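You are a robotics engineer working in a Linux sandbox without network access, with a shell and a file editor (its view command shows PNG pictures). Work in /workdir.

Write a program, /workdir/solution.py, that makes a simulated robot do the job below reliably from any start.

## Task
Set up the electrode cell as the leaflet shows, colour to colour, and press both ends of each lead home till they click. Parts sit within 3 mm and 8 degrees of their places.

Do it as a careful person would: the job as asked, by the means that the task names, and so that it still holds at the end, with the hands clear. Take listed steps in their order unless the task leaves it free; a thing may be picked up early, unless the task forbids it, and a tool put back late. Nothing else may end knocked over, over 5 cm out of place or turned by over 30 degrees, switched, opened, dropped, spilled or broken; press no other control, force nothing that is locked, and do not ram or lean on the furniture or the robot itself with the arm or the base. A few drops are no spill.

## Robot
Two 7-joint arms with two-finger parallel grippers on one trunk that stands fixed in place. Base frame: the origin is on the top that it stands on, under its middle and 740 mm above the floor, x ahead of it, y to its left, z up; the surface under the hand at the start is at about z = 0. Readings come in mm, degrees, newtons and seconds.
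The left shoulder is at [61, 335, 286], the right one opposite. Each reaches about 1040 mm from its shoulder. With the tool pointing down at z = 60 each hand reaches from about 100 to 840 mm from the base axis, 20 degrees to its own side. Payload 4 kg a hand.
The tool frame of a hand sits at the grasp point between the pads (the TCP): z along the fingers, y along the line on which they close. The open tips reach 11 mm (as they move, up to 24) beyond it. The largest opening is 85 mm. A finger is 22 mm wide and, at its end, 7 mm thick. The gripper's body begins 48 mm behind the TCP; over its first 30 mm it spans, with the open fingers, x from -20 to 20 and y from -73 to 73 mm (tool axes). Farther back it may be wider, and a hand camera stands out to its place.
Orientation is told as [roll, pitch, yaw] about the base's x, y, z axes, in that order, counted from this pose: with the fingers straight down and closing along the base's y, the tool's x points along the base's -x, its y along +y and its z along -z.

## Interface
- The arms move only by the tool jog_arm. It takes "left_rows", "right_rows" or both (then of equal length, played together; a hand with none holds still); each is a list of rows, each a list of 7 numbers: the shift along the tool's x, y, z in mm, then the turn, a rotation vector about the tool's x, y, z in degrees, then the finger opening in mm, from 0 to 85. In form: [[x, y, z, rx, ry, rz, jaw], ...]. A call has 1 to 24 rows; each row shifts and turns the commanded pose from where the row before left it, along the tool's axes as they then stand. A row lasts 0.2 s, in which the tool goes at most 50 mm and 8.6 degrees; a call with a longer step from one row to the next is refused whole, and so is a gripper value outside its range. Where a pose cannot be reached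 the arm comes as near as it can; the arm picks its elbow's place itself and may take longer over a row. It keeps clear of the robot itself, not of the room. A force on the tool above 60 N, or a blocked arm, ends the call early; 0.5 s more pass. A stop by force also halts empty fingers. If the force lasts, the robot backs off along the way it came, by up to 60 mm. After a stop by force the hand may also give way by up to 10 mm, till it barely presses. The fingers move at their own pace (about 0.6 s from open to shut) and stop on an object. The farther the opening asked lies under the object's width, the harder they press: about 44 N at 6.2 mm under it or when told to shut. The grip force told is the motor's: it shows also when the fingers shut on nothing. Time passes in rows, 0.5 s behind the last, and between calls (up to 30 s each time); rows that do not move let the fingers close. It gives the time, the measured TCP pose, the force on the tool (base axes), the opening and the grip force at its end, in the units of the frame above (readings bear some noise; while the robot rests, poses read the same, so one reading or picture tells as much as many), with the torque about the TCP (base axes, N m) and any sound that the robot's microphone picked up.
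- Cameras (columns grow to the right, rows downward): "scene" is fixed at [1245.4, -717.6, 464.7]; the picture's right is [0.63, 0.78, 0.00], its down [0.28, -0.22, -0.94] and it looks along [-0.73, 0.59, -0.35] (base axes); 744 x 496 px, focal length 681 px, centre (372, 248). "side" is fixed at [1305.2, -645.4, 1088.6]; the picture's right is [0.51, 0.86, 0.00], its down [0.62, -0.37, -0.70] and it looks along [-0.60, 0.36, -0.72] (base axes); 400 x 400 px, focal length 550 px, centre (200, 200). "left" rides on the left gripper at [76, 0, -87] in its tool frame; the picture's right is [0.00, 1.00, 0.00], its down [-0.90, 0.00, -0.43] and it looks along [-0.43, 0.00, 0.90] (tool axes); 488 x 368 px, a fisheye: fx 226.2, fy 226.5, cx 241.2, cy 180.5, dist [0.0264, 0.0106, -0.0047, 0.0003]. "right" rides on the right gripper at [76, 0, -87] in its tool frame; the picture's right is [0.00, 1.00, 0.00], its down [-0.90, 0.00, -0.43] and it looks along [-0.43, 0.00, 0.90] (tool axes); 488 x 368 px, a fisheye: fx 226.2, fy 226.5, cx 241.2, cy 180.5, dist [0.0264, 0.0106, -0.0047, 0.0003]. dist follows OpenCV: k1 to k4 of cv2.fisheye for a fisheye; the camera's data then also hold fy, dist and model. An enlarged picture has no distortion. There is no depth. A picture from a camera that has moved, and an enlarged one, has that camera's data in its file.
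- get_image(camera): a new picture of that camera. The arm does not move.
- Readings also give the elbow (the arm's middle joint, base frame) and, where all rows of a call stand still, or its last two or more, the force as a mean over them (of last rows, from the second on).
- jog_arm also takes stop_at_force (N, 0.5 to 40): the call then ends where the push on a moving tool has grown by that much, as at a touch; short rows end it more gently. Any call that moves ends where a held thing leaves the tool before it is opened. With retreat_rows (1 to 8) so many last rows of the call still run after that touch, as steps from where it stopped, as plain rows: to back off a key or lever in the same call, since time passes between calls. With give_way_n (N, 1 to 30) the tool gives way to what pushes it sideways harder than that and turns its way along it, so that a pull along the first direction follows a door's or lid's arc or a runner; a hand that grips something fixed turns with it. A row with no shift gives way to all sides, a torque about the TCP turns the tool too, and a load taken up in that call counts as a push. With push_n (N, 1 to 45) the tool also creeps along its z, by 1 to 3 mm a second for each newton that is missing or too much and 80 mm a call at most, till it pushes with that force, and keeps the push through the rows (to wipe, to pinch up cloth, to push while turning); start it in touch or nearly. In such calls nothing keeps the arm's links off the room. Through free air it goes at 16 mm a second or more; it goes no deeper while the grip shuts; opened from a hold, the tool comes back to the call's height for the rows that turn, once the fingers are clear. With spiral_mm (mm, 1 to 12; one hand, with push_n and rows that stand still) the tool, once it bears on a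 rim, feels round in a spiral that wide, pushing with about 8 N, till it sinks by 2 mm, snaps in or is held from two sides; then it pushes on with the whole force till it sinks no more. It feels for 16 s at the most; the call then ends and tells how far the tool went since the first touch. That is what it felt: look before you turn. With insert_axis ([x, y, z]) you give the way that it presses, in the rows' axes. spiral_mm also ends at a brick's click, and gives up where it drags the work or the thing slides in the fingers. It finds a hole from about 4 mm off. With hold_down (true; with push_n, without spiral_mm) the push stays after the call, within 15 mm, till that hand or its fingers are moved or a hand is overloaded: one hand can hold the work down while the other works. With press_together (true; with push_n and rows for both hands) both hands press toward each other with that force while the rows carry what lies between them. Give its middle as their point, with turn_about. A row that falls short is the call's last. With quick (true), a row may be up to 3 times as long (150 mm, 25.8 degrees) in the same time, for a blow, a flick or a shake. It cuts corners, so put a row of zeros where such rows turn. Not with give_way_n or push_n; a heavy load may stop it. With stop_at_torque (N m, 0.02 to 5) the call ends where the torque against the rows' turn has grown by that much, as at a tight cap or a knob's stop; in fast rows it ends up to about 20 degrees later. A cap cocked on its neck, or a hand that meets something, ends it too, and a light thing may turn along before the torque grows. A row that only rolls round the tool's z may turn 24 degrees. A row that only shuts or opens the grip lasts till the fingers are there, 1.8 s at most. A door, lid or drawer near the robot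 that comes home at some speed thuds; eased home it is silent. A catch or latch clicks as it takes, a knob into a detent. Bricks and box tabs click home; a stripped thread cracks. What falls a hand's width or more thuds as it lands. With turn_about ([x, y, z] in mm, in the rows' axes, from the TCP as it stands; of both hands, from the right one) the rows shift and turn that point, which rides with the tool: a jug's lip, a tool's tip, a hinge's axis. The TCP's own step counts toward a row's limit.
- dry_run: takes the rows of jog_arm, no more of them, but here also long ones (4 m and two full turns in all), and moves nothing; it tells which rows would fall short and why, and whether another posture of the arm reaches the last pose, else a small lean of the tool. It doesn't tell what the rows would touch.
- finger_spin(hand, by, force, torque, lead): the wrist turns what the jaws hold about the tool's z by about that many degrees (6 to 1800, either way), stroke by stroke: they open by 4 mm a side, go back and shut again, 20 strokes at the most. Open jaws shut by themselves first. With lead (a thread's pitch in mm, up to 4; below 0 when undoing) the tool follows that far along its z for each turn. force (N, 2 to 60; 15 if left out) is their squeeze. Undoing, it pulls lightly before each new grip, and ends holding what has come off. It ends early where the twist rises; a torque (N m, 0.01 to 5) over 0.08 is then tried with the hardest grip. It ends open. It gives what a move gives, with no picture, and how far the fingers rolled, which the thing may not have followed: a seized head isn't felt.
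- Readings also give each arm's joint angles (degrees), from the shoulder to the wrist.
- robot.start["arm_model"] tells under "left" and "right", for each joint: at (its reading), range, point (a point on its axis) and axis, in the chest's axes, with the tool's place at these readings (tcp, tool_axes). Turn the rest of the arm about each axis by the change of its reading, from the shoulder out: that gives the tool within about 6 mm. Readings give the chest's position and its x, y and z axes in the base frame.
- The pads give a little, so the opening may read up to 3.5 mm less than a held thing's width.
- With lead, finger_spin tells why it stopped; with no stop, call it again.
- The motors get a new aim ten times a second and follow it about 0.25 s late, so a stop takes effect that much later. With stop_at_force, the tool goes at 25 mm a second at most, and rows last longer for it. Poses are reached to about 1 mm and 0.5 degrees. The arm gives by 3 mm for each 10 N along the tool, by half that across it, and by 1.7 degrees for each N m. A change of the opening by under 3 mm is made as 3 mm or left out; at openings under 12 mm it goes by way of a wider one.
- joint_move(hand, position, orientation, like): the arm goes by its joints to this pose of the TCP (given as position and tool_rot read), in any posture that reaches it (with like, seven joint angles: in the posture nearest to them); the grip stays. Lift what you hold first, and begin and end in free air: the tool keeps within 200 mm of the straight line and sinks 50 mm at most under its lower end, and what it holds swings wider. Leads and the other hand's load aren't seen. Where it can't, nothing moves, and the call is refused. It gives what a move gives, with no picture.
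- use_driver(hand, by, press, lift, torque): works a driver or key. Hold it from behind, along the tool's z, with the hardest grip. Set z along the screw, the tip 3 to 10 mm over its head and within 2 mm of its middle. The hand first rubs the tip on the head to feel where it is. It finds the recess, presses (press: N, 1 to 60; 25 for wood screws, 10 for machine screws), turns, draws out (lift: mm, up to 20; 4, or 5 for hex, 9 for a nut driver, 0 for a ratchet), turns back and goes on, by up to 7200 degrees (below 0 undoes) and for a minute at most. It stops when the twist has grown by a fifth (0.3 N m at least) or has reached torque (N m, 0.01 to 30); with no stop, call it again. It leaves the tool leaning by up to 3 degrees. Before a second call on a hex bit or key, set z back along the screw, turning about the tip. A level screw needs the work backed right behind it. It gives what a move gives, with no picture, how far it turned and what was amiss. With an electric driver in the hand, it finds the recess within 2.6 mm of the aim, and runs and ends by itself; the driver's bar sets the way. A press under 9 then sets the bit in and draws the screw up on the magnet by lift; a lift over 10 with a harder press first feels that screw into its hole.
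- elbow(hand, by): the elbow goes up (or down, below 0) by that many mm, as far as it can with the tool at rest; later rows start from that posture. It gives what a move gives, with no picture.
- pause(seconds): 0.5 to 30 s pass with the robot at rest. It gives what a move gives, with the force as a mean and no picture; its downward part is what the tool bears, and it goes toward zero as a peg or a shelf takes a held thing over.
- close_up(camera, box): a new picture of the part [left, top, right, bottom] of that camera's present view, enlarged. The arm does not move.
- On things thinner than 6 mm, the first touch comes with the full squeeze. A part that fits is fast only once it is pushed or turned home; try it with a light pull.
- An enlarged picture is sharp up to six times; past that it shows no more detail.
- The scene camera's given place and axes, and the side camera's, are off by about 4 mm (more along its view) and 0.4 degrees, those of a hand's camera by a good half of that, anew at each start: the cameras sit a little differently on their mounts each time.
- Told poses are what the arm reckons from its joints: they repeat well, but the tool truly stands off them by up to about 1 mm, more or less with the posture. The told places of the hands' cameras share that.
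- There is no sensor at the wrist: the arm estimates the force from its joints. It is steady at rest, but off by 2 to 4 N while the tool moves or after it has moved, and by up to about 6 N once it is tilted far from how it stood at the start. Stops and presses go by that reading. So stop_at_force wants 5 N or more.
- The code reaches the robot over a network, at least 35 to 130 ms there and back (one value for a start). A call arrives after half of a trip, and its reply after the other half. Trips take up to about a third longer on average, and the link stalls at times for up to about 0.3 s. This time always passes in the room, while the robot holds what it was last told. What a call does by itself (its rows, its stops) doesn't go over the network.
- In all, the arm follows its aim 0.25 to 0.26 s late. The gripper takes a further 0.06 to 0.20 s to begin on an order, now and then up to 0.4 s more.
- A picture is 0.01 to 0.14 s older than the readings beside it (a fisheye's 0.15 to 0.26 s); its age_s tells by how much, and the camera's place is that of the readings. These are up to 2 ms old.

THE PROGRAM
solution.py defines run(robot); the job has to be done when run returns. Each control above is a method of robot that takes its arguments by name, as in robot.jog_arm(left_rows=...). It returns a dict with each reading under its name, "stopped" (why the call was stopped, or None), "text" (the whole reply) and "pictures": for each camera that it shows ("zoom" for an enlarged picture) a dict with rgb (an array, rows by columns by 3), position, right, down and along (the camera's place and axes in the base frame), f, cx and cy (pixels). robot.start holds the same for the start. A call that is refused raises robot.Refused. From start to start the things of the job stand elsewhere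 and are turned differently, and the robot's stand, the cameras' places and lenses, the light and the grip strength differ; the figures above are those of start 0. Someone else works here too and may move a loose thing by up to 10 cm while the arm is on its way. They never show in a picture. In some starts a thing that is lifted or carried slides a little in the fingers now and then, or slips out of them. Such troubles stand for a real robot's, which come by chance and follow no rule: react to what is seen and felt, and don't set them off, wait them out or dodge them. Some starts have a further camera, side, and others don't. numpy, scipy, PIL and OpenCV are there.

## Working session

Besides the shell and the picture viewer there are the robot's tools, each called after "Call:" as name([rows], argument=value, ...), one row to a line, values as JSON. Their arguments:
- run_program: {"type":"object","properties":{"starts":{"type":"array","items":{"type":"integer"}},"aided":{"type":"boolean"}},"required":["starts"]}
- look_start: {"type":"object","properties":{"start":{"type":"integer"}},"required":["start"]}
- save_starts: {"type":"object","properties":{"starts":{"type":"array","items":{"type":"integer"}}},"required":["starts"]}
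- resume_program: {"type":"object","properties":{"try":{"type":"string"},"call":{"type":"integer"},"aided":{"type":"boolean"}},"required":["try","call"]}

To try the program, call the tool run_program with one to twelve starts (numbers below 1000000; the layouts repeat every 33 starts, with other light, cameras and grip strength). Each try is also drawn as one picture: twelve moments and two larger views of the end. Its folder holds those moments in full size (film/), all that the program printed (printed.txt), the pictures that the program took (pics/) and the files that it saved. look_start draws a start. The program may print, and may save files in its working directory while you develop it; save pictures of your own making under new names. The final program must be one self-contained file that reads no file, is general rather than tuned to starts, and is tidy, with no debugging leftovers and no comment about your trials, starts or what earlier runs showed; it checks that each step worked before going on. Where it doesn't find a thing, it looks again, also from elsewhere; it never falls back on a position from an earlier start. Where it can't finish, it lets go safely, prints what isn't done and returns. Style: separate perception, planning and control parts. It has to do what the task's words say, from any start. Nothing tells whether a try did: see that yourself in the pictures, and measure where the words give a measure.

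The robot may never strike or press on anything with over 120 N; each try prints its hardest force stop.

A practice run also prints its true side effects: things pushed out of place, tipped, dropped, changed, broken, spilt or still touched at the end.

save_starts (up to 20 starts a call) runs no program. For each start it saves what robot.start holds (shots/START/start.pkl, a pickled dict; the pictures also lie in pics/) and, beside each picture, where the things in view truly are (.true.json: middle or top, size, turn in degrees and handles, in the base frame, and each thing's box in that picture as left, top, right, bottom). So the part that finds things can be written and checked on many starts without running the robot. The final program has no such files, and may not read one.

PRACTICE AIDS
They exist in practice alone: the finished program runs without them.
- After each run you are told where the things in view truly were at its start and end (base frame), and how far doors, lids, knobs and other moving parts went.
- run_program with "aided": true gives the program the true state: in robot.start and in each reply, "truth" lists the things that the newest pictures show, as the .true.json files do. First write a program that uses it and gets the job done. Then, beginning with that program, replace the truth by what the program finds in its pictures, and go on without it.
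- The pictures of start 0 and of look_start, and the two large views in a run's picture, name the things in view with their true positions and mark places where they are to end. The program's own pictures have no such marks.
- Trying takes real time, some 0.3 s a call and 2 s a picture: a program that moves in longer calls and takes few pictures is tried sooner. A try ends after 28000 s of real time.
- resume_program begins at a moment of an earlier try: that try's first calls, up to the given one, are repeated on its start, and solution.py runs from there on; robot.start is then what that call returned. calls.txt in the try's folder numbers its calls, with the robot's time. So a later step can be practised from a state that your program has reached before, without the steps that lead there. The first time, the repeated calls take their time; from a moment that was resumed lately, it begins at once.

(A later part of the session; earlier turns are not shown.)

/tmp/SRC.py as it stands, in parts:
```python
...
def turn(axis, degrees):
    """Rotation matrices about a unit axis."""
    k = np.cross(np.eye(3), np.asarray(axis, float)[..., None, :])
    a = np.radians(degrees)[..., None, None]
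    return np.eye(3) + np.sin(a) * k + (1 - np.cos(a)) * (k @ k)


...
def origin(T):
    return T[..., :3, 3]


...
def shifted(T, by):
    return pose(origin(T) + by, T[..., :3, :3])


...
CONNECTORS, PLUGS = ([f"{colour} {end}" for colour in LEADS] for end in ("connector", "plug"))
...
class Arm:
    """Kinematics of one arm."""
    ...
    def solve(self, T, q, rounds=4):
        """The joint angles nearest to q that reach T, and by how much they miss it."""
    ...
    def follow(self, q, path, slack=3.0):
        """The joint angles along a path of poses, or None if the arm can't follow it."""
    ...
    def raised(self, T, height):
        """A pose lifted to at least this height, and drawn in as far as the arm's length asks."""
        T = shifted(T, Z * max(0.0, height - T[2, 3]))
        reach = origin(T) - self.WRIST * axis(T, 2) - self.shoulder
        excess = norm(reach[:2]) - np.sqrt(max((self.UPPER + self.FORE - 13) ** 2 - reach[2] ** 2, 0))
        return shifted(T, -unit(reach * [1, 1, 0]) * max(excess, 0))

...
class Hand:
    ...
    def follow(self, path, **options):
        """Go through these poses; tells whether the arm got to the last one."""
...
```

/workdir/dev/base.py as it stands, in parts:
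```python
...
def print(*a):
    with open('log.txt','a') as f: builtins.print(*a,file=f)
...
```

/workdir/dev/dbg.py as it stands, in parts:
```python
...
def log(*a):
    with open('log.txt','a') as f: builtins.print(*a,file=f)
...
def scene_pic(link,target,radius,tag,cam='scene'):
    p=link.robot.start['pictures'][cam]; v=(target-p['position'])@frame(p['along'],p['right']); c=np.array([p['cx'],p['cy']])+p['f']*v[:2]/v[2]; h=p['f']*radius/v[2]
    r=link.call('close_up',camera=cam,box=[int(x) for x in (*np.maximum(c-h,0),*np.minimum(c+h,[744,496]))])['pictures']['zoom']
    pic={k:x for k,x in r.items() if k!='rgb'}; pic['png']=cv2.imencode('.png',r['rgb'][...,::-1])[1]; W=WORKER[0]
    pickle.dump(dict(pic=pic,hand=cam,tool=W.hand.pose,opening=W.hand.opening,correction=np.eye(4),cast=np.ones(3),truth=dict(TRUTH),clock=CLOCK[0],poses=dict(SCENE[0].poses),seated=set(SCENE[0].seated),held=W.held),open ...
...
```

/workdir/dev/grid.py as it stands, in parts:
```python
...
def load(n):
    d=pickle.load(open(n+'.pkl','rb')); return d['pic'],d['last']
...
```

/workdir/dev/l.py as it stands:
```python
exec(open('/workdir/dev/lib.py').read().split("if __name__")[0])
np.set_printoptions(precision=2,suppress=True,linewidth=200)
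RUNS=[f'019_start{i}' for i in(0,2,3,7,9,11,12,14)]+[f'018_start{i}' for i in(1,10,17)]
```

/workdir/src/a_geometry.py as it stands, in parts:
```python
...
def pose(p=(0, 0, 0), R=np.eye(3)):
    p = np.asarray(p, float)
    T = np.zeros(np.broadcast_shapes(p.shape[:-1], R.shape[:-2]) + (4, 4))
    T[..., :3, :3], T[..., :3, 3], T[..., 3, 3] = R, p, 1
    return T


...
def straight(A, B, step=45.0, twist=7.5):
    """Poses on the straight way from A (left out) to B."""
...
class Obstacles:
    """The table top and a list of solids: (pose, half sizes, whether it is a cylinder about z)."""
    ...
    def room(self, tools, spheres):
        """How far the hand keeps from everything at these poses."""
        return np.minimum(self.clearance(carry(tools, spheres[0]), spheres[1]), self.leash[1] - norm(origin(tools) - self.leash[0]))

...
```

```bash
cd /workdir; sed -n '/^class Obstacles/,$p' src/a_geometry.py; cat > dev/t24.py <<'E'
exec(open('/workdir/dev/l.py').read())
for a in sys.argv[1:]:
    r,s,n=a.split('_'); D=f'/workdir/runs/{r}_start{s}/v/'
    st=pickle.load(open(D+'start.pk','rb')); d=pickle.load(open(D+f'route{n}.pk','rb'))
    arm=Arm(st['arm_model'][d['hand']],pose(st['chest position'],np.array(st['chest axes']).T)); W=Obstacles(d['solids']); sp=d['sp']; start=d['start']; goal=d['st'][0]
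    print(a,'q',np.degrees(d['q']).round(),'want',np.degrees(d['po']).round(),'room',W.room(np.array([start,goal]),sp),'cruise',d['cruise'])
    for h in (200,240,290,350,420,480):
        A,B=arm.raised(start,h),arm.raised(goal,h); up=straight(start,A,20); dn=straight(goal,B,20)
        rise=arm.follow(d['q'],[start,*up]); sink=arm.follow(arm.solve(goal,d['po'])[0],[goal,*dn])
        print(h,'room up',W.room(up,sp).min().round(1),'down',W.room(dn,sp).min().round(1),'rise',None if rise is None else np.degrees(rise[-1]).round(),'sink',None if sink is None else np.degrees(sink[-1]).round())
E
python dev/t24.py 032_19_482 032_3_611 032_19_550 032_33_424
```

```text
class Obstacles:
    """The table top and a list of solids: (pose, half sizes, whether it is a cylinder about z)."""

    def __init__(self, solids, floor=0.0):
        self.solids, self.floor = solids, floor
        self.leash = np.zeros(3), np.inf                  # from where, and how far, a cable lets the hand go

    def distance(self, points, within=130.0):
        flat = points.reshape(-1, 3)
        distance = flat[:, 2] - self.floor
        x, y, z = np.ascontiguousarray(flat.T)
        for T, half, is_round in self.solids:
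            (cx, cy, cz), (ex, ey, ez) = origin(T), abs(T[:3, :3]) @ half + within
            near = np.flatnonzero((abs(x - cx) < ex) & (abs(y - cy) < ey) & (abs(z - cz) < ez))
            local = abs((flat[near] - origin(T)) @ T[:3, :3])
            if is_round:
                a = b = np.hypot(local[:, 0], local[:, 1]) - half[0]
            else:
                a, b = local[:, 0] - half[0], local[:, 1] - half[1]
            c = local[:, 2] - half[2]
            outside = np.maximum(a, 0) ** 2 + np.maximum(c, 0) ** 2 + (0 if is_round else np.maximum(b, 0) ** 2)
            inside = np.minimum(np.maximum(np.maximum(a, b), c), 0)
            distance[near] = np.minimum(distance[near], np.sqrt(outside) + inside)
        return distance.reshape(points.shape[:-1])

    def clearance(self, centres, radii):
        return (self.distance(centres, np.max(radii) + 40) - radii).min(-1)

    def room(self, tools, spheres):
        """How far the hand keeps from everything at these poses."""
        return np.minimum(self.clearance(carry(tools, spheres[0]), spheres[1]), self.leash[1] - norm(origin(tools) - self.leash[0]))

    def hides(self, points, eye):
        """Whether something stands between points and an eye."""
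        rays = points[..., None, :] + np.linspace(0.08, 1, 36)[:, None] ** 2 * (eye - points)[..., None, :]
        return self.distance(rays, 5).min(-1) < 0.3

    def in_sight(self, eyes, target, spare=18.0):
        """Whether nothing stands between the eyes and a target, its near surroundings aside."""
        reach = norm(eyes - target)[..., None, None]
        steps = spare + np.linspace(0, 1, 24)[:, None] ** 1.5 * (reach - spare)
        return self.clearance(target + unit(eyes - target)[..., None, :] * steps, 7.0) > 0


def tip_reach(opening):
    """How far the fingertips lie beyond the TCP: they swing on links as they close."""
    return np.sqrt(57.5 ** 2 - (opening / 2 - 5.7) ** 2) - 33.0


def finger_solids(opening):
    face, tip = opening / 2 + 0.5, tip_reach(opening)
    return [box([-x, x], sorted([side * face, side * (face + y)]), [tip - back, tip - front])
            for side in (-1, 1) for x, y, back, front in ((11, 7, 38, 0), (8, 14, 38, 7), (16, 36, 80, 38))]


# The hand camera in the tool frame; its axes are the picture's right, its down and the view.
CAMERA = pose([76, 0, -87], frame([-0.431, 0, 0.902], Y))
032_19_482 q [ 38.  40.   9.  75.  -1.  72. -28.] want [-18.  65.   0.  59. -42.  81. -65.] room [30.31 16.73] cruise 175.0
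200 room up 37.0 down 34.7 rise [ 38.  39.   9.  72.  -1.  77. -27.] sink None
240 room up 37.5 down 35.1 rise [ 38.  37.   9.  67.  -0.  84. -27.] sink None
290 room up 37.1 down 36.2 rise [ 38.  36.   9.  61.  -0.  92. -27.] sink None
350 room up 37.4 down 36.3 rise [ 38.  35.   9.  50.  -0. 103. -26.] sink None
420 room up 37.9 down 35.9 rise None sink None
480 room up 35.9 down 36.0 rise None sink None
032_3_611 q [-22.  43. -28. 100. 102.   8.  31.] want [ 28.  36.   0.  66.  32.  76. -31.] room [104.52 263.69] cruise 175.0
200 room up 119.6 down 263.7 rise [-30.  41. -42.  97.  69.  18.  67.] sink [ 28.  36.   0.  66.  32.  76. -31.]
240 room up 121.2 down 263.7 rise None sink [ 28.  36.   0.  66.  32.  76. -31.]
290 room up 123.3 down 263.7 rise None sink [ 28.  36.   0.  66.  32.  76. -31.]
350 room up 123.6 down 281.5 rise None sink [ 28.  35.  -0.  58.  32.  84. -26.]
420 room up 123.2 down 281.3 rise None sink [ 28.  36.   0.  44.  31.  95. -19.]
480 room up 123.4 down 282.0 rise None sink [ 28.  40.   1.  24.  32. 108. -11.]
032_19_550 q [ 19.  31.  32.  47. -18.  96. -82.] want [129.  16.  83. 108.  67. 105.  70.] room [389.92 481.02] cruise 175.0
200 room up 389.9 down 481.0 rise [ 19.  32.  32.  46. -18.  96. -82.] sink [134.  12.  87. 109.  70. 108.  69.]
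240 room up 389.9 down 481.0 rise [ 19.  32.  32.  46. -18.  96. -82.] sink [134.  12.  87. 109.  70. 108.  69.]
290 room up 389.9 down 481.0 rise [ 19.  32.  32.  46. -18.  96. -82.] sink [134.  12.  87. 109.  70. 108.  69.]
350 room up 389.9 down 481.0 rise [ 19.  32.  32.  46. -18.  96. -82.] sink [134.  12.  87. 109.  70. 108.  69.]
420 room up 389.9 down 481.0 rise [ 19.  32.  32.  46. -18.  96. -82.] sink [134.  12.  87. 109.  70. 108.  69.]
480 room up 404.9 down 481.0 rise [ 13.  36.  31.  25. -22. 112. -85.] sink [134.  12.  87. 109.  70. 108.  69.]
032_33_424 q [ 43.  62. -21.  50.  42. 114.  30.] want [ 22. -11.  -0.  94.  -0.  94.   8.] room [ 41.41 406.88] cruise 175.0
200 room up 53.2 down 406.9 rise None sink [ 22. -11.   0.  94.  -0.  94.   8.]
240 room up 54.2 down 406.9 rise None sink [ 22. -11.   0.  94.  -0.  94.   8.]
290 room up 53.3 down 406.9 rise None sink [ 22. -11.   0.  94.  -0.  94.   8.]
350 room up 53.8 down 406.9 rise None sink [ 22. -11.   0.  94.  -0.  94.   8.]
420 room up 29.7 down 406.9 rise None sink [ 22. -11.   0.  94.  -0.  94.   8.]
480 room up 24.6 down 423.8 rise None sink [ 22. -10.   0.  83.  -0. 103.   8.]
```

```bash
cd /workdir; cat dev/res.py; cat dev/x5.py | head -30; sed -n '264,268p' runs/032_start5/calls.txt | cut -c1-200; cat dev/ed.py
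```

```text
# res.py RUN_START DUMPNUMBER script.py : solution.py that goes on from the state of that dump; script defines go(job)
import sys,glob,pickle,base64,numpy as np,subprocess
r,n,script=sys.argv[1:4]; run=glob.glob('/workdir/runs/*'+r.replace('_','_start'))[0]; st=int(r.split('_')[1])
d=pickle.load(open(glob.glob(f'{run}/v/v{int(n):04d}_*.pkl')[0],'rb')); d.pop('pic')
try: s=pickle.load(open(f'{run}/v/start.pk','rb'))
except FileNotFoundError:
    s=pickle.load(open(f'/workdir/shots/{st}/start.pkl','rb'))
s={k:s[k] for k in('arm_model','chest position','chest axes','pictures')}
for p in s['pictures'].values(): p['rgb']=p['rgb'].shape if hasattr(p['rgb'],'shape') else p['rgb']
blob=base64.b64encode(pickle.dumps((d,s,int(n)),4)).decode()
body=''.join(open(f).read() for f in sorted(glob.glob('/workdir/src/*.py'))+['/workdir/dev/dbg.py',script])
open('/workdir/solution.py','w').write(body+f'''
import base64
class Fake:
    def __init__(s,robot,start): s.robot,s.start=robot,start
    def __getattr__(s,k): return getattr(s.robot,k)
def _run(robot):
    d,s,n=pickle.loads(base64.b64decode("{blob}"))
    for p in s['pictures'].values(): p['rgb']=np.zeros(p['rgb'],np.uint8)
    job=Job(Fake(robot,{{**robot.start,**robot.pause(seconds=0.5),**s}})); COUNT[0]=n+2
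    job.hand.correction,job.hand.cast=d['correction'],d['cast']; S=job.scene
    S.poses.update(d['poses']); S.seated=set(d['seated'])
    for name in S.seated: S.unrack(name)
    for k,v in d.get('scene',{{}}).items(): setattr(S,k,v)
    if d.get('far') is not None: job.observer.scene_camera.correction=d['far']
    S.other_arm=job.helper.hand.solids()
    go(job)
''')
_lo=Worker.lay_out
def lo(self,name,plan):
    h=self.hand; L=h.link; r,t=h.rest,h.travel; first=not self.scene.seated&set(CONNECTORS)
    def pic(): scene_pic(L,np.array([560,200*self.scene.open_side,200.]),400,'sw')
    def rest(s=0.5):
        if not first: return r(s)
        for i in range(3): r(0.6); pic()
    def tv(*a): x=t(*a); pic(); return x
    h.rest,h.travel=rest,tv
    try: _lo(self,name,plan)
    finally: del h.rest,h.travel
    pic()
Worker.lay_out=lo
264 373.8 s jog_arm
265 375.0 s jog_arm
266 376.9 s jog_arm
267 380.5 s jog_arm
268 381.5 s jog_arm
import glob
def _p(f): return glob.glob(f'/workdir/src/{f}_*.py')[0] if len(f)==1 else '/workdir/'+f
def sub(f,a,b,n=1):
    f=_p(f); s=open(f).read(); assert s.count(a)>=1,(f,a); assert n==0 or s.count(a)==n,(f,a,s.count(a)); open(f,'w').write(s.replace(a,b))
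def between(f,a,b,new):
    f=_p(f); s=open(f).read(); i=s.index(a); j=s.index(b,i+1) if b else len(s); open(f,'w').write(s[:i]+new+s[j:])
```

```bash
cd /workdir; cat > dev/x6.py <<'E'
def go(job):
    h=job.hand; L=h.link; h.jaw=5; A=h.aim
    def pic(tag):
        scene_pic(L,np.array([700,-130,20.]),260,tag); log(tag,origin(h.pose),h.force,*[n[0]+n.split()[1][0]+str(np.array(TRUTH[n]['centre']).astype(int).tolist()) for n in PLUGS+CONNECTORS if n in TRUTH])
    pic('s')
    for z in (100,140,180,215): h.go(shifted(A,(z-A[2,3])*Z),10); pic('s')
    B=h.aim; C=pose([511,-247,215],turn(Z,-60)@B[:3,:3])
    for T in straight(B,C,34): h.go(T,10); pic('s')
    for z in (160,110,64): h.go(shifted(C,(z-215)*Z),10); pic('s')
E
python dev/res.py 032_5 261 dev/x6.py
```

```text
(no output)
```

Call:
resume_program(try="032_start5", call=266, aided=true)

```text
start 5: the program ran to its end; ended at 401 s after 33 calls; force stops 0; side effects: green clip on the floor; green plug on the floor; blue clip is still touched; picture: runs/033_start5/film.png
truly, at the start (base frame, mm): glass cell middle [289.0, -285.0, 30.0], turned 67.0 degrees; stirring magnet middle [608.0, -212.0, 6.0], turned -109.0 degrees; cell lid middle [421.0, -255.0, 11.0], turned -99.0 degrees; green electrode middle [268.0, -156.0, 51.0], turned -19.0 degrees; red electrode middle [192.0, -130.0, 51.0], turned -19.0 degrees; blue electrode middle [306.0, -168.0, 51.0], turned -19.0 degrees; yellow gas tube middle [230.0, -143.0, 52.0], turned -19.0 degrees; green connector middle [734.0, -246.0, 7.0], turned 167.0 degrees; green plug middle [843.0, -203.0, 6.0], turned -91.0 degrees; red connector middle [655.0, -10.0, 8.0], turned -27.0 degrees; red plug middle [859.0, -147.0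, 6.0], turned 96.0 degrees; blue connector middle [518.0, 28.0, 8.0], turned 86.0 degrees; blue plug middle [801.0, -18.0, 6.0], turned 96.0 degrees; leaflet middle [594.0, 219.0, 133.0], turned -1.0 degrees; potentiostat middle [530.0, -118.0, 56.0], turned 0.0 degrees; blue lead middle [682.0, -11.0, 4.0]
truly, at the end (base frame, mm): glass cell middle [456.0, -117.0, 65.0], turned 135.0 degrees; stirring magnet middle [455.0, -116.0, 45.0], turned -108.0 degrees; cell lid middle [456.0, -105.0, 98.0], turned 1.0 degrees; green electrode middle [443.0, -130.0, 106.0], turned -50.0 degrees; red electrode middle [470.0, -130.0, 106.0], turned -109.0 degrees; blue electrode middle [469.0, -103.0, 106.0], turned -49.0 degrees; yellow gas tube middle [443.0, -103.0, 107.0], turned -79.0 degrees; green connector middle [762.0, -203.0, -734.0], turned -171.0 degrees; green plug middle [861.0, -523.0, -734.0], turned 61.0 degrees; red connector middle [663.0, -24.0, 8.0], turned -60.0 degrees; red plug middle [836.0, -267.0, 6.0], turned 45.0 degrees; blue connector middle [523.0, -256.0, 43.0], turned 26.0 degrees; blue plug middle [719.0, -19.0, 6.0], turned 159.0 degrees; potentiostat middle [530.0, -118.0, 56.0], turned 0.0 degrees; blue lead middle [639.0, -136.0, 66.0]; red lead middle [744.0, -197.0, 3.0]
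```

```bash
cd /workdir; grep '^s ' runs/033_start5/log.txt | cut -c1-220; grep -n heard runs/033_start5/log.txt | cut -c1-200; RAW=1 python dev/ov.py 4 0.7 033_5:_s; ls runs/033_start5/v | head -30 | tr '\n' ' '
```

```text
s [504.9  22.2  63.3] [ 0.8 -0.4 -1.1] bp[798, -18, 6] gp[861, -523, -734] rp[836, -267, 6] bc[519, 29, 42] gc[762, -203, -734] rc[662, -24, 8]
s [504.9  22.6 100.2] [ 0.3 -0.5 -1.9] bp[798, -18, 6] gp[861, -523, -734] rp[836, -267, 6] bc[519, 29, 79] gc[762, -203, -734] rc[663, -24, 8]
s [504.6  22.1 139.9] [ 0.4  0.1 -0.4] bp[792, -15, 6] gp[861, -523, -734] rp[836, -267, 6] bc[518, 29, 119] gc[762, -203, -734] rc[663, -24, 8]
s [504.6  22.3 180.1] [ 0.2 -0.4 -0.8] bp[781, -9, 6] gp[861, -523, -734] rp[836, -267, 6] bc[518, 29, 159] gc[762, -203, -734] rc[663, -24, 8]
s [504.8  22.6 214.5] [ 1.3  0.4 -0.9] bp[770, -4, 6] gp[861, -523, -734] rp[836, -267, 6] bc[518, 29, 194] gc[762, -203, -734] rc[663, -24, 8]
s [505.8 -11.8 214.8] [-0.4  0.2 -1.1] bp[769, -4, 6] gp[861, -523, -734] rp[836, -267, 6] bc[520, -7, 194] gc[762, -203, -734] rc[663, -24, 8]
s [506.1 -44.9 215.1] [-0.4  1.1 -0.2] bp[769, -4, 6] gp[861, -523, -734] rp[836, -267, 6] bc[521, -42, 194] gc[762, -203, -734] rc[663, -24, 8]
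s [507.  -78.8 215.5] [ 1.3  0.9 -0.2] bp[769, -4, 6] gp[861, -523, -734] rp[836, -267, 6] bc[522, -78, 194] gc[762, -203, -734] rc[663, -24, 8]
s [ 507.7 -112.4  214.4] [-0.5  0.   0. ] bp[769, -4, 6] gp[861, -523, -734] rp[836, -267, 6] bc[522, -114, 193] gc[762, -203, -734] rc[663, -24, 8]
s [ 508.2 -146.3  215.6] [-0.2  0.6 -0.9] bp[769, -4, 6] gp[861, -523, -734] rp[836, -267, 6] bc[523, -150, 194] gc[762, -203, -734] rc[663, -24, 8]
s [ 508.8 -178.9  215.8] [ 1.1  0.6 -0.8] bp[758, -6, 6] gp[861, -523, -734] rp[836, -267, 6] bc[523, -184, 194] gc[762, -203, -734] rc[663, -24, 8]
s [ 509.8 -213.4  215.6] [ 0.1  1.1 -1.2] bp[740, -11, 6] gp[861, -523, -734] rp[836, -267, 6] bc[523, -220, 194] gc[762, -203, -734] rc[663, -24, 8]
s [ 510.2 -246.8  215.2] [ 1.1  0.3 -1.2] bp[719, -19, 6] gp[861, -523, -734] rp[836, -267, 6] bc[522, -256, 194] gc[762, -203, -734] rc[663, -24, 8]
s [ 510.3 -247.1  160.2] [-0.1 -1.3  0.9] bp[718, -19, 6] gp[861, -523, -734] rp[836, -267, 6] bc[522, -256, 139] gc[762, -203, -734] rc[663, -24, 8]
s [ 509.9 -246.9  110.8] [ 1.1 -0.6  0.1] bp[718, -19, 6] gp[861, -523, -734] rp[836, -267, 6] bc[522, -256, 89] gc[762, -203, -734] rc[663, -24, 8]
s [ 510.9 -247.3   64.4] [-1.1 -0.3  0.8] bp[719, -19, 6] gp[861, -523, -734] rp[836, -267, 6] bc[523, -256, 43] gc[762, -203, -734] rc[663, -24, 8]
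start.pk v0264_s.pkl v0266_s.pkl v0268_s.pkl v0270_s.pkl v0272_s.pkl v0274_s.pkl v0276_s.pkl v0278_s.pkl v0280_s.pkl v0282_s.pkl v0284_s.pkl v0286_s.pkl v0288_s.pkl v0290_s.pkl v0292_s.pkl v0294_s.pkl 
```

```bash
cd /workdir && wc -l src/*.py dev/dbg.py && cat dev/mk.sh && cat dev/dbg.py && ls
```

```text
   197 src/a_geometry.py
   290 src/b_view.py
   287 src/c_things.py
   225 src/d_motion.py
   393 src/e_plan.py
   193 src/f_hand.py
   283 src/g_observer.py
   299 src/h_worker.py
   149 src/i_job.py
   159 dev/dbg.py
  2475 total
#!/bin/bash
cd /workdir; cat "$@" > solution.py


# ---- dev harness ----
import pickle, builtins, time, os, functools, traceback
np.set_printoptions(precision=1,suppress=True,linewidth=200)
def log(*a):
    with open('log.txt','a') as f: builtins.print(*a,file=f)
T0=time.time(); LIMIT=[1150,42]
TAG=['']; COUNT=[0]; TRUTH={}; CLOCK=[0]
_call=Link.call
def call(self,control,**kw):
    if COUNT[0]>LIMIT[0] or time.time()-T0>LIMIT[1]*60: raise RuntimeError('dev limit')
    try: r=_call(self,control,**kw)
    except Trouble as e:
        log('> REFUSED',e)
        if control!='joint_move': raise RuntimeError(str(e))
        raise
    COUNT[0]+=1; CLOCK[0]=r.get('clock',CLOCK[0])
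    for t in r.get('truth',[]) or []: TRUTH[t['name']]=dict(t,n=COUNT[0])
    extra=[x[:150] for x in r['text'].split('\n') if x and not x.startswith(('left_','right_','chest','clock','right joints','left joints'))] if control not in('get_image','close_up') else []
    h=kw.get('hand') or ('left' if 'left_rows' in kw else 'right')
    if control in('jog_arm','joint_move'):
        opts={k:(np.round(v,2).tolist() if k=='insert_axis' else v) for k,v in kw.items() if k not in('left_rows','right_rows','hand','position','orientation','like')}
        log(f"  #{COUNT[0]} t{r['clock']} {control[:5]} {h[0]}{len(kw.get(h+'_rows',[]))}",r[h+'_position'],np.round(r[h+'_tool_rot']).astype(int).tolist(),'F',r[h+'_force'],'o',r[h+'_opening'],opts or '',extra or '')
    return r
Link.call=call
_view=Hand.view
def view(self,picture):
    v=_view(self,picture)
    n=f"v{COUNT[0]:04d}_{TAG[0].replace(' ','-')}"
    os.makedirs('v',exist_ok=True)
    pic={k:x for k,x in picture.items() if k!='rgb'}; pic['png']=cv2.imencode('.png',picture['rgb'][...,::-1],[cv2.IMWRITE_PNG_COMPRESSION,1])[1]
    pickle.dump(dict(pic=pic,hand=self.name,tool=self.pose,opening=self.opening,correction=self.correction,cast=self.cast,truth=dict(TRUTH),clock=CLOCK[0],
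        far=WORKER[0].observer.scene_camera.correction if WORKER else None,poses=dict(SCENE[0].poses) if SCENE else {},seated=set(SCENE[0].seated) if SCENE else set(),held=getattr(WORKER[0],'held',None) if WORKER else None),open('v/'+n+'.pkl','wb'))
    return v
Hand.view=view
SCENE=[]; WORKER=[]
_ji=Job.__init__
def ji(self,robot):
    os.makedirs('v',exist_ok=True); s={k:robot.start[k] for k in('arm_model','chest position','chest axes')}
    s['pictures']={k:{**p,'rgb':p['rgb'].shape} for k,p in robot.start['pictures'].items()}; pickle.dump(s,open('v/start.pk','wb'))
    _ji(self,robot); SCENE.append(self.scene); WORKER.append(self.worker)
    pickle.dump(s,open('v/start.pk','wb'))
    for t in robot.start.get('truth',[]): TRUTH[t['name']]=dict(t,n=0)
Job.__init__=ji
def scene_pic(link,target,radius,tag,cam='scene'):
    p=link.robot.start['pictures'][cam]; v=(target-p['position'])@frame(p['along'],p['right']); c=np.array([p['cx'],p['cy']])+p['f']*v[:2]/v[2]; h=p['f']*radius/v[2]
    r=link.call('close_up',camera=cam,box=[int(x) for x in (*np.maximum(c-h,0),*np.minimum(c+h,[744,496]))])['pictures']['zoom']
    pic={k:x for k,x in r.items() if k!='rgb'}; pic['png']=cv2.imencode('.png',r['rgb'][...,::-1])[1]; W=WORKER[0]
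    pickle.dump(dict(pic=pic,hand=cam,tool=W.hand.pose,opening=W.hand.opening,correction=np.eye(4),cast=np.ones(3),truth=dict(TRUTH),clock=CLOCK[0],poses=dict(SCENE[0].poses),seated=set(SCENE[0].seated),held=W.held),open(f'v/v{COUNT[0]:04d}_{tag}.pkl','wb'))
TN={'holder':'electrode holder','glass':'glass cell','magnet':'stirring magnet','lid':'cell lid','yellow electrode':'yellow gas tube'}
def tr(name):
    t=TRUTH.get(TN.get(name,name))
    return f"true#{t['n']} {np.array(t['centre']).astype(int).tolist()} y{t['yaw']:.0f} t{t['tilt']}" if t else ''
def fmt(x):
    if isinstance(x,np.ndarray) and x.shape!=(4,4): return str(x) if x.shape==(3,) else ''
    if isinstance(x,Cord): return 'z'+str(x.places[::4,2].round().astype(int).tolist())+' e'+str(np.minimum(x.errors[::4],9).round().astype(int).tolist())
    if isinstance(x,Hoist): return f'Hoist({x.cost:.1f}'+(')' if x.tool is None else f' at {origin(x.tool)} hang {x.hang:.0f} to {origin(x.touchdown)})')
    if isinstance(x,Plan): return f"Plan({x.cost:.1f})" if x.grasp is None else f"Plan({x.cost:.1f} tilt {np.degrees(np.arctan2(x.grasp[2,0],-x.grasp[2,2])):.0f} G{origin(x.grasp)} to {fmt(x.goal)})"
    if isinstance(x,np.ndarray) and x.shape==(4,4): return f"{origin(x)}z{np.round(axis(x,2),2).tolist()}y{np.degrees(np.arctan2(x[1,0],x[0,0])):.1f}"
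    if isinstance(x,(float,np.floating)): return f"{x:.2f}"
    if isinstance(x,list): return f'[{len(x)}]'
    if isinstance(x,tuple): return ' '.join(map(fmt,x))
    return str(x)[:60]
DEPTH=[0]
def trace(owner,fn,tag=True,pose_=True,pre=False):
    f=getattr(owner,fn) if owner else globals()[fn]
    def g(*a,**k):
        name=next((x for x in a if isinstance(x,str)),''); old=TAG[0]; P=SCENE[0].poses if SCENE else {}; was=P.get(name)
        if tag: TAG[0]=f"{fn}-{name}"
        if pre: log('>'+' '*DEPTH[0]+f"#{COUNT[0]} {fn} {name} ...")
        DEPTH[0]+=1; t=time.process_time()
        try: r=f(*a,**k)
        except Trouble as e:
            log('>'+' '*(DEPTH[0]-1)+f"#{COUNT[0]} {fn} {name} TROUBLE {e}",tr(name)); raise
        finally: DEPTH[0]-=1; TAG[0]=old
        now=P.get(name); t=time.process_time()-t
        log('>'+' '*DEPTH[0]+f"#{COUNT[0]} {fn} {name}",'' if r is None else '= '+fmt(r),*([fmt(now),f"d{origin(now)-origin(was)}" if was is not None and now is not was else '',tr(name)] if pose_ and now is not None else []),f'cpu{t:.0f}' if t>3 else '')
        return r
    setattr(owner,fn,g) if owner else globals().__setitem__(fn,g)
for fn in('inspect','inspect_end','inspect_cord','sight','align_scene_camera','refine','in_hand','survey','calibrate','check','find_sockets'):
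    if hasattr(Observer,fn): trace(Observer,fn)
for fn in('take','insert','let_go','put_down','nudge_magnet','press_home','fetch','hoist','lay_out'):
    if hasattr(Worker,fn): trace(Worker,fn,pose_=fn=='let_go')
for fn in('attempt',):
    if hasattr(Job,fn): trace(Job,fn,pose_=False)
trace(Helper,'park',False,False); trace(Hand,'hold_down',False,False)
for fn in('plan_install','plan_fetch','plan_hoist','plan_nudge','find_leaflet'):
    if fn in globals(): trace(None,fn,False,False)
_sk=Observer.sketch
def sk(self,names,*a,**k):
    _sk(self,names,*a,**k)
    for n in names: log('> sketch',n,fmt(self.scene.poses.get(n)),tr(n))
Observer.sketch=sk
_fit=fit
def fit(*a,**k):
    r=_fit(*a,**k)
    if traceback.extract_stack(limit=2)[0].name not in('best_fit','<genexpr>','<listcomp>','calibrate'): log(f'>      share {r[1]:.2f}')
    return r
_lu=Hand.line_up
def lu(self,goal,way,d):
    a=_lu(self,goal,way,d); e=origin(self.pose-goal); GOAL[0]=goal; return a
Hand.line_up=lu
GOAL=[None]; CURVE=[]
_pr=Hand.press
def pr(self,goal,way,idle,*a):
    g=self.go; cur=[]
    def note(): F=self.force-idle; cur.append(f"{origin(goal-self.pose)@way:.1f}:{-F@way:.0f}"+(f"/{norm(F-way*(F@way)):.0f}" if norm(F-way*(F@way))>4 else '')+('!' if 'heard' in self.link.reply['text'] else ''))
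    def go(*a,**k): r=g(*a,**k); note(); return r
    note(); self.go=go; e=origin(self.pose-goal)
    try: r=_pr(self,goal,way,idle,*a)
    finally: del self.go
    log('>     press',e-way*(e@way),' '.join(cur[-9:])); return r
Hand.press=pr
_sp=SceneCamera.picture
def sp(self,target,radius):
    c=self.link.close_up; got=[]; self.link.close_up=lambda *a:(got.append(c(*a)),got[0])[1]
    try: v=_sp(self,target,radius)
    finally: del self.link.close_up
    r=got[0]; pic={k:x for k,x in r.items() if k!='rgb'}; pic['png']=cv2.imencode('.png',r['rgb'][...,::-1],[cv2.IMWRITE_PNG_COMPRESSION,1])[1]; W=WORKER[0]; t=W.hand.pose
    pickle.dump(dict(pic=pic,hand='scene',tool=t,opening=W.hand.opening,correction=invert(t)@self.correction@t,cast=self.cast,truth=dict(TRUTH),clock=CLOCK[0],poses=dict(SCENE[0].poses),seated=set(SCENE[0].seated),held=W.held),open(f"v/v{COUNT[0]:04d}_far{TAG[0].replace(' ','-')}.pkl",'wb'))
    return v
SceneCamera.picture=sp
_si=Observer.sight
def si(self,name,held,helper):
    r=_si(self,name,held,helper); t=TRUTH.get(name); h=TRUTH.get(SEATS[name][0]); P=self.hand.pose@r
    s=f">   sight moved {origin(r-held)} {gap(r,held)[1]:.0f}deg"
    if t and h and name in CONNECTORS:
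        e=origin(P-self.scene.seat(name))[:2]-(np.array(t['centre'])-3.5*heading(t['yaw'])-h['centre'])[:2]; s+=f" err {e} true tilt {t['tilt']} believed {angle(axis(P,2),Z):.0f}"
    log(s); return r
Observer.sight=si
_fe=Scene.find_ends
def fe(self,*a):
    r=_fe(self,*a); log('>      ends',r,self.doubtful or '',[len(x) for x in self.cables.values()]); return r
Scene.find_ends=fe
_ph=plan_install
def plan_install(arm,scene,name,_f=_ph):
    if sort_of(name) in TAILS: pickle.dump(({k:v for k,v in scene.__dict__.items() if k!='kinds'},name),open(f'v/plan{COUNT[0]}.pk','wb'))
    return _f(arm,scene,name)
_sk2=Hand.seek
def sk2(self,way):
    a=self.pose; _sk2(self,way); log(f'>     seek from {origin(GOAL[0]-a)@way:.1f} to {origin(GOAL[0]-self.pose)@way:.1f}',origin(self.pose-a))
Hand.seek=sk2
_cal=calibrate
def calibrate(series,h):
    c=_cal(series,h); log('> calib',origin(c@CAMERA)-origin(CAMERA),np.round(rotvec(c[:3,:3]),2).tolist(),*[np.array([carry(t@c@invert(t),s) for t,s in S]).round(1).tolist() for S in series]); return c
_tv=Hand.travel
def tv(self,world,stations,posture,cruise=0.0):
    r=_tv(self,world,stations,posture,cruise)
    if not r:
        log('>     no route',self.name,origin(self.aim),origin(stations[0]))
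        pickle.dump(dict(solids=world.solids,sp=self.spheres(),start=self.aim,q=self.joints,st=stations,po=posture,cruise=cruise,hand=self.name),open(f'v/route{COUNT[0]}.pk','wb'))
    return r
Hand.travel=tv
_run=run
def run(robot):
    try: _run(robot)
    except Exception as e: log('> EXC',repr(e),[f'{f.name}:{f.lineno}' for f in traceback.extract_tb(e.__traceback__)][-7:]); builtins.print('EXC',repr(e))
    log('> end cpu',round(time.process_time()),'clock',CLOCK[0])
dev
pics
runs
shots
solution.py
src
start0
```

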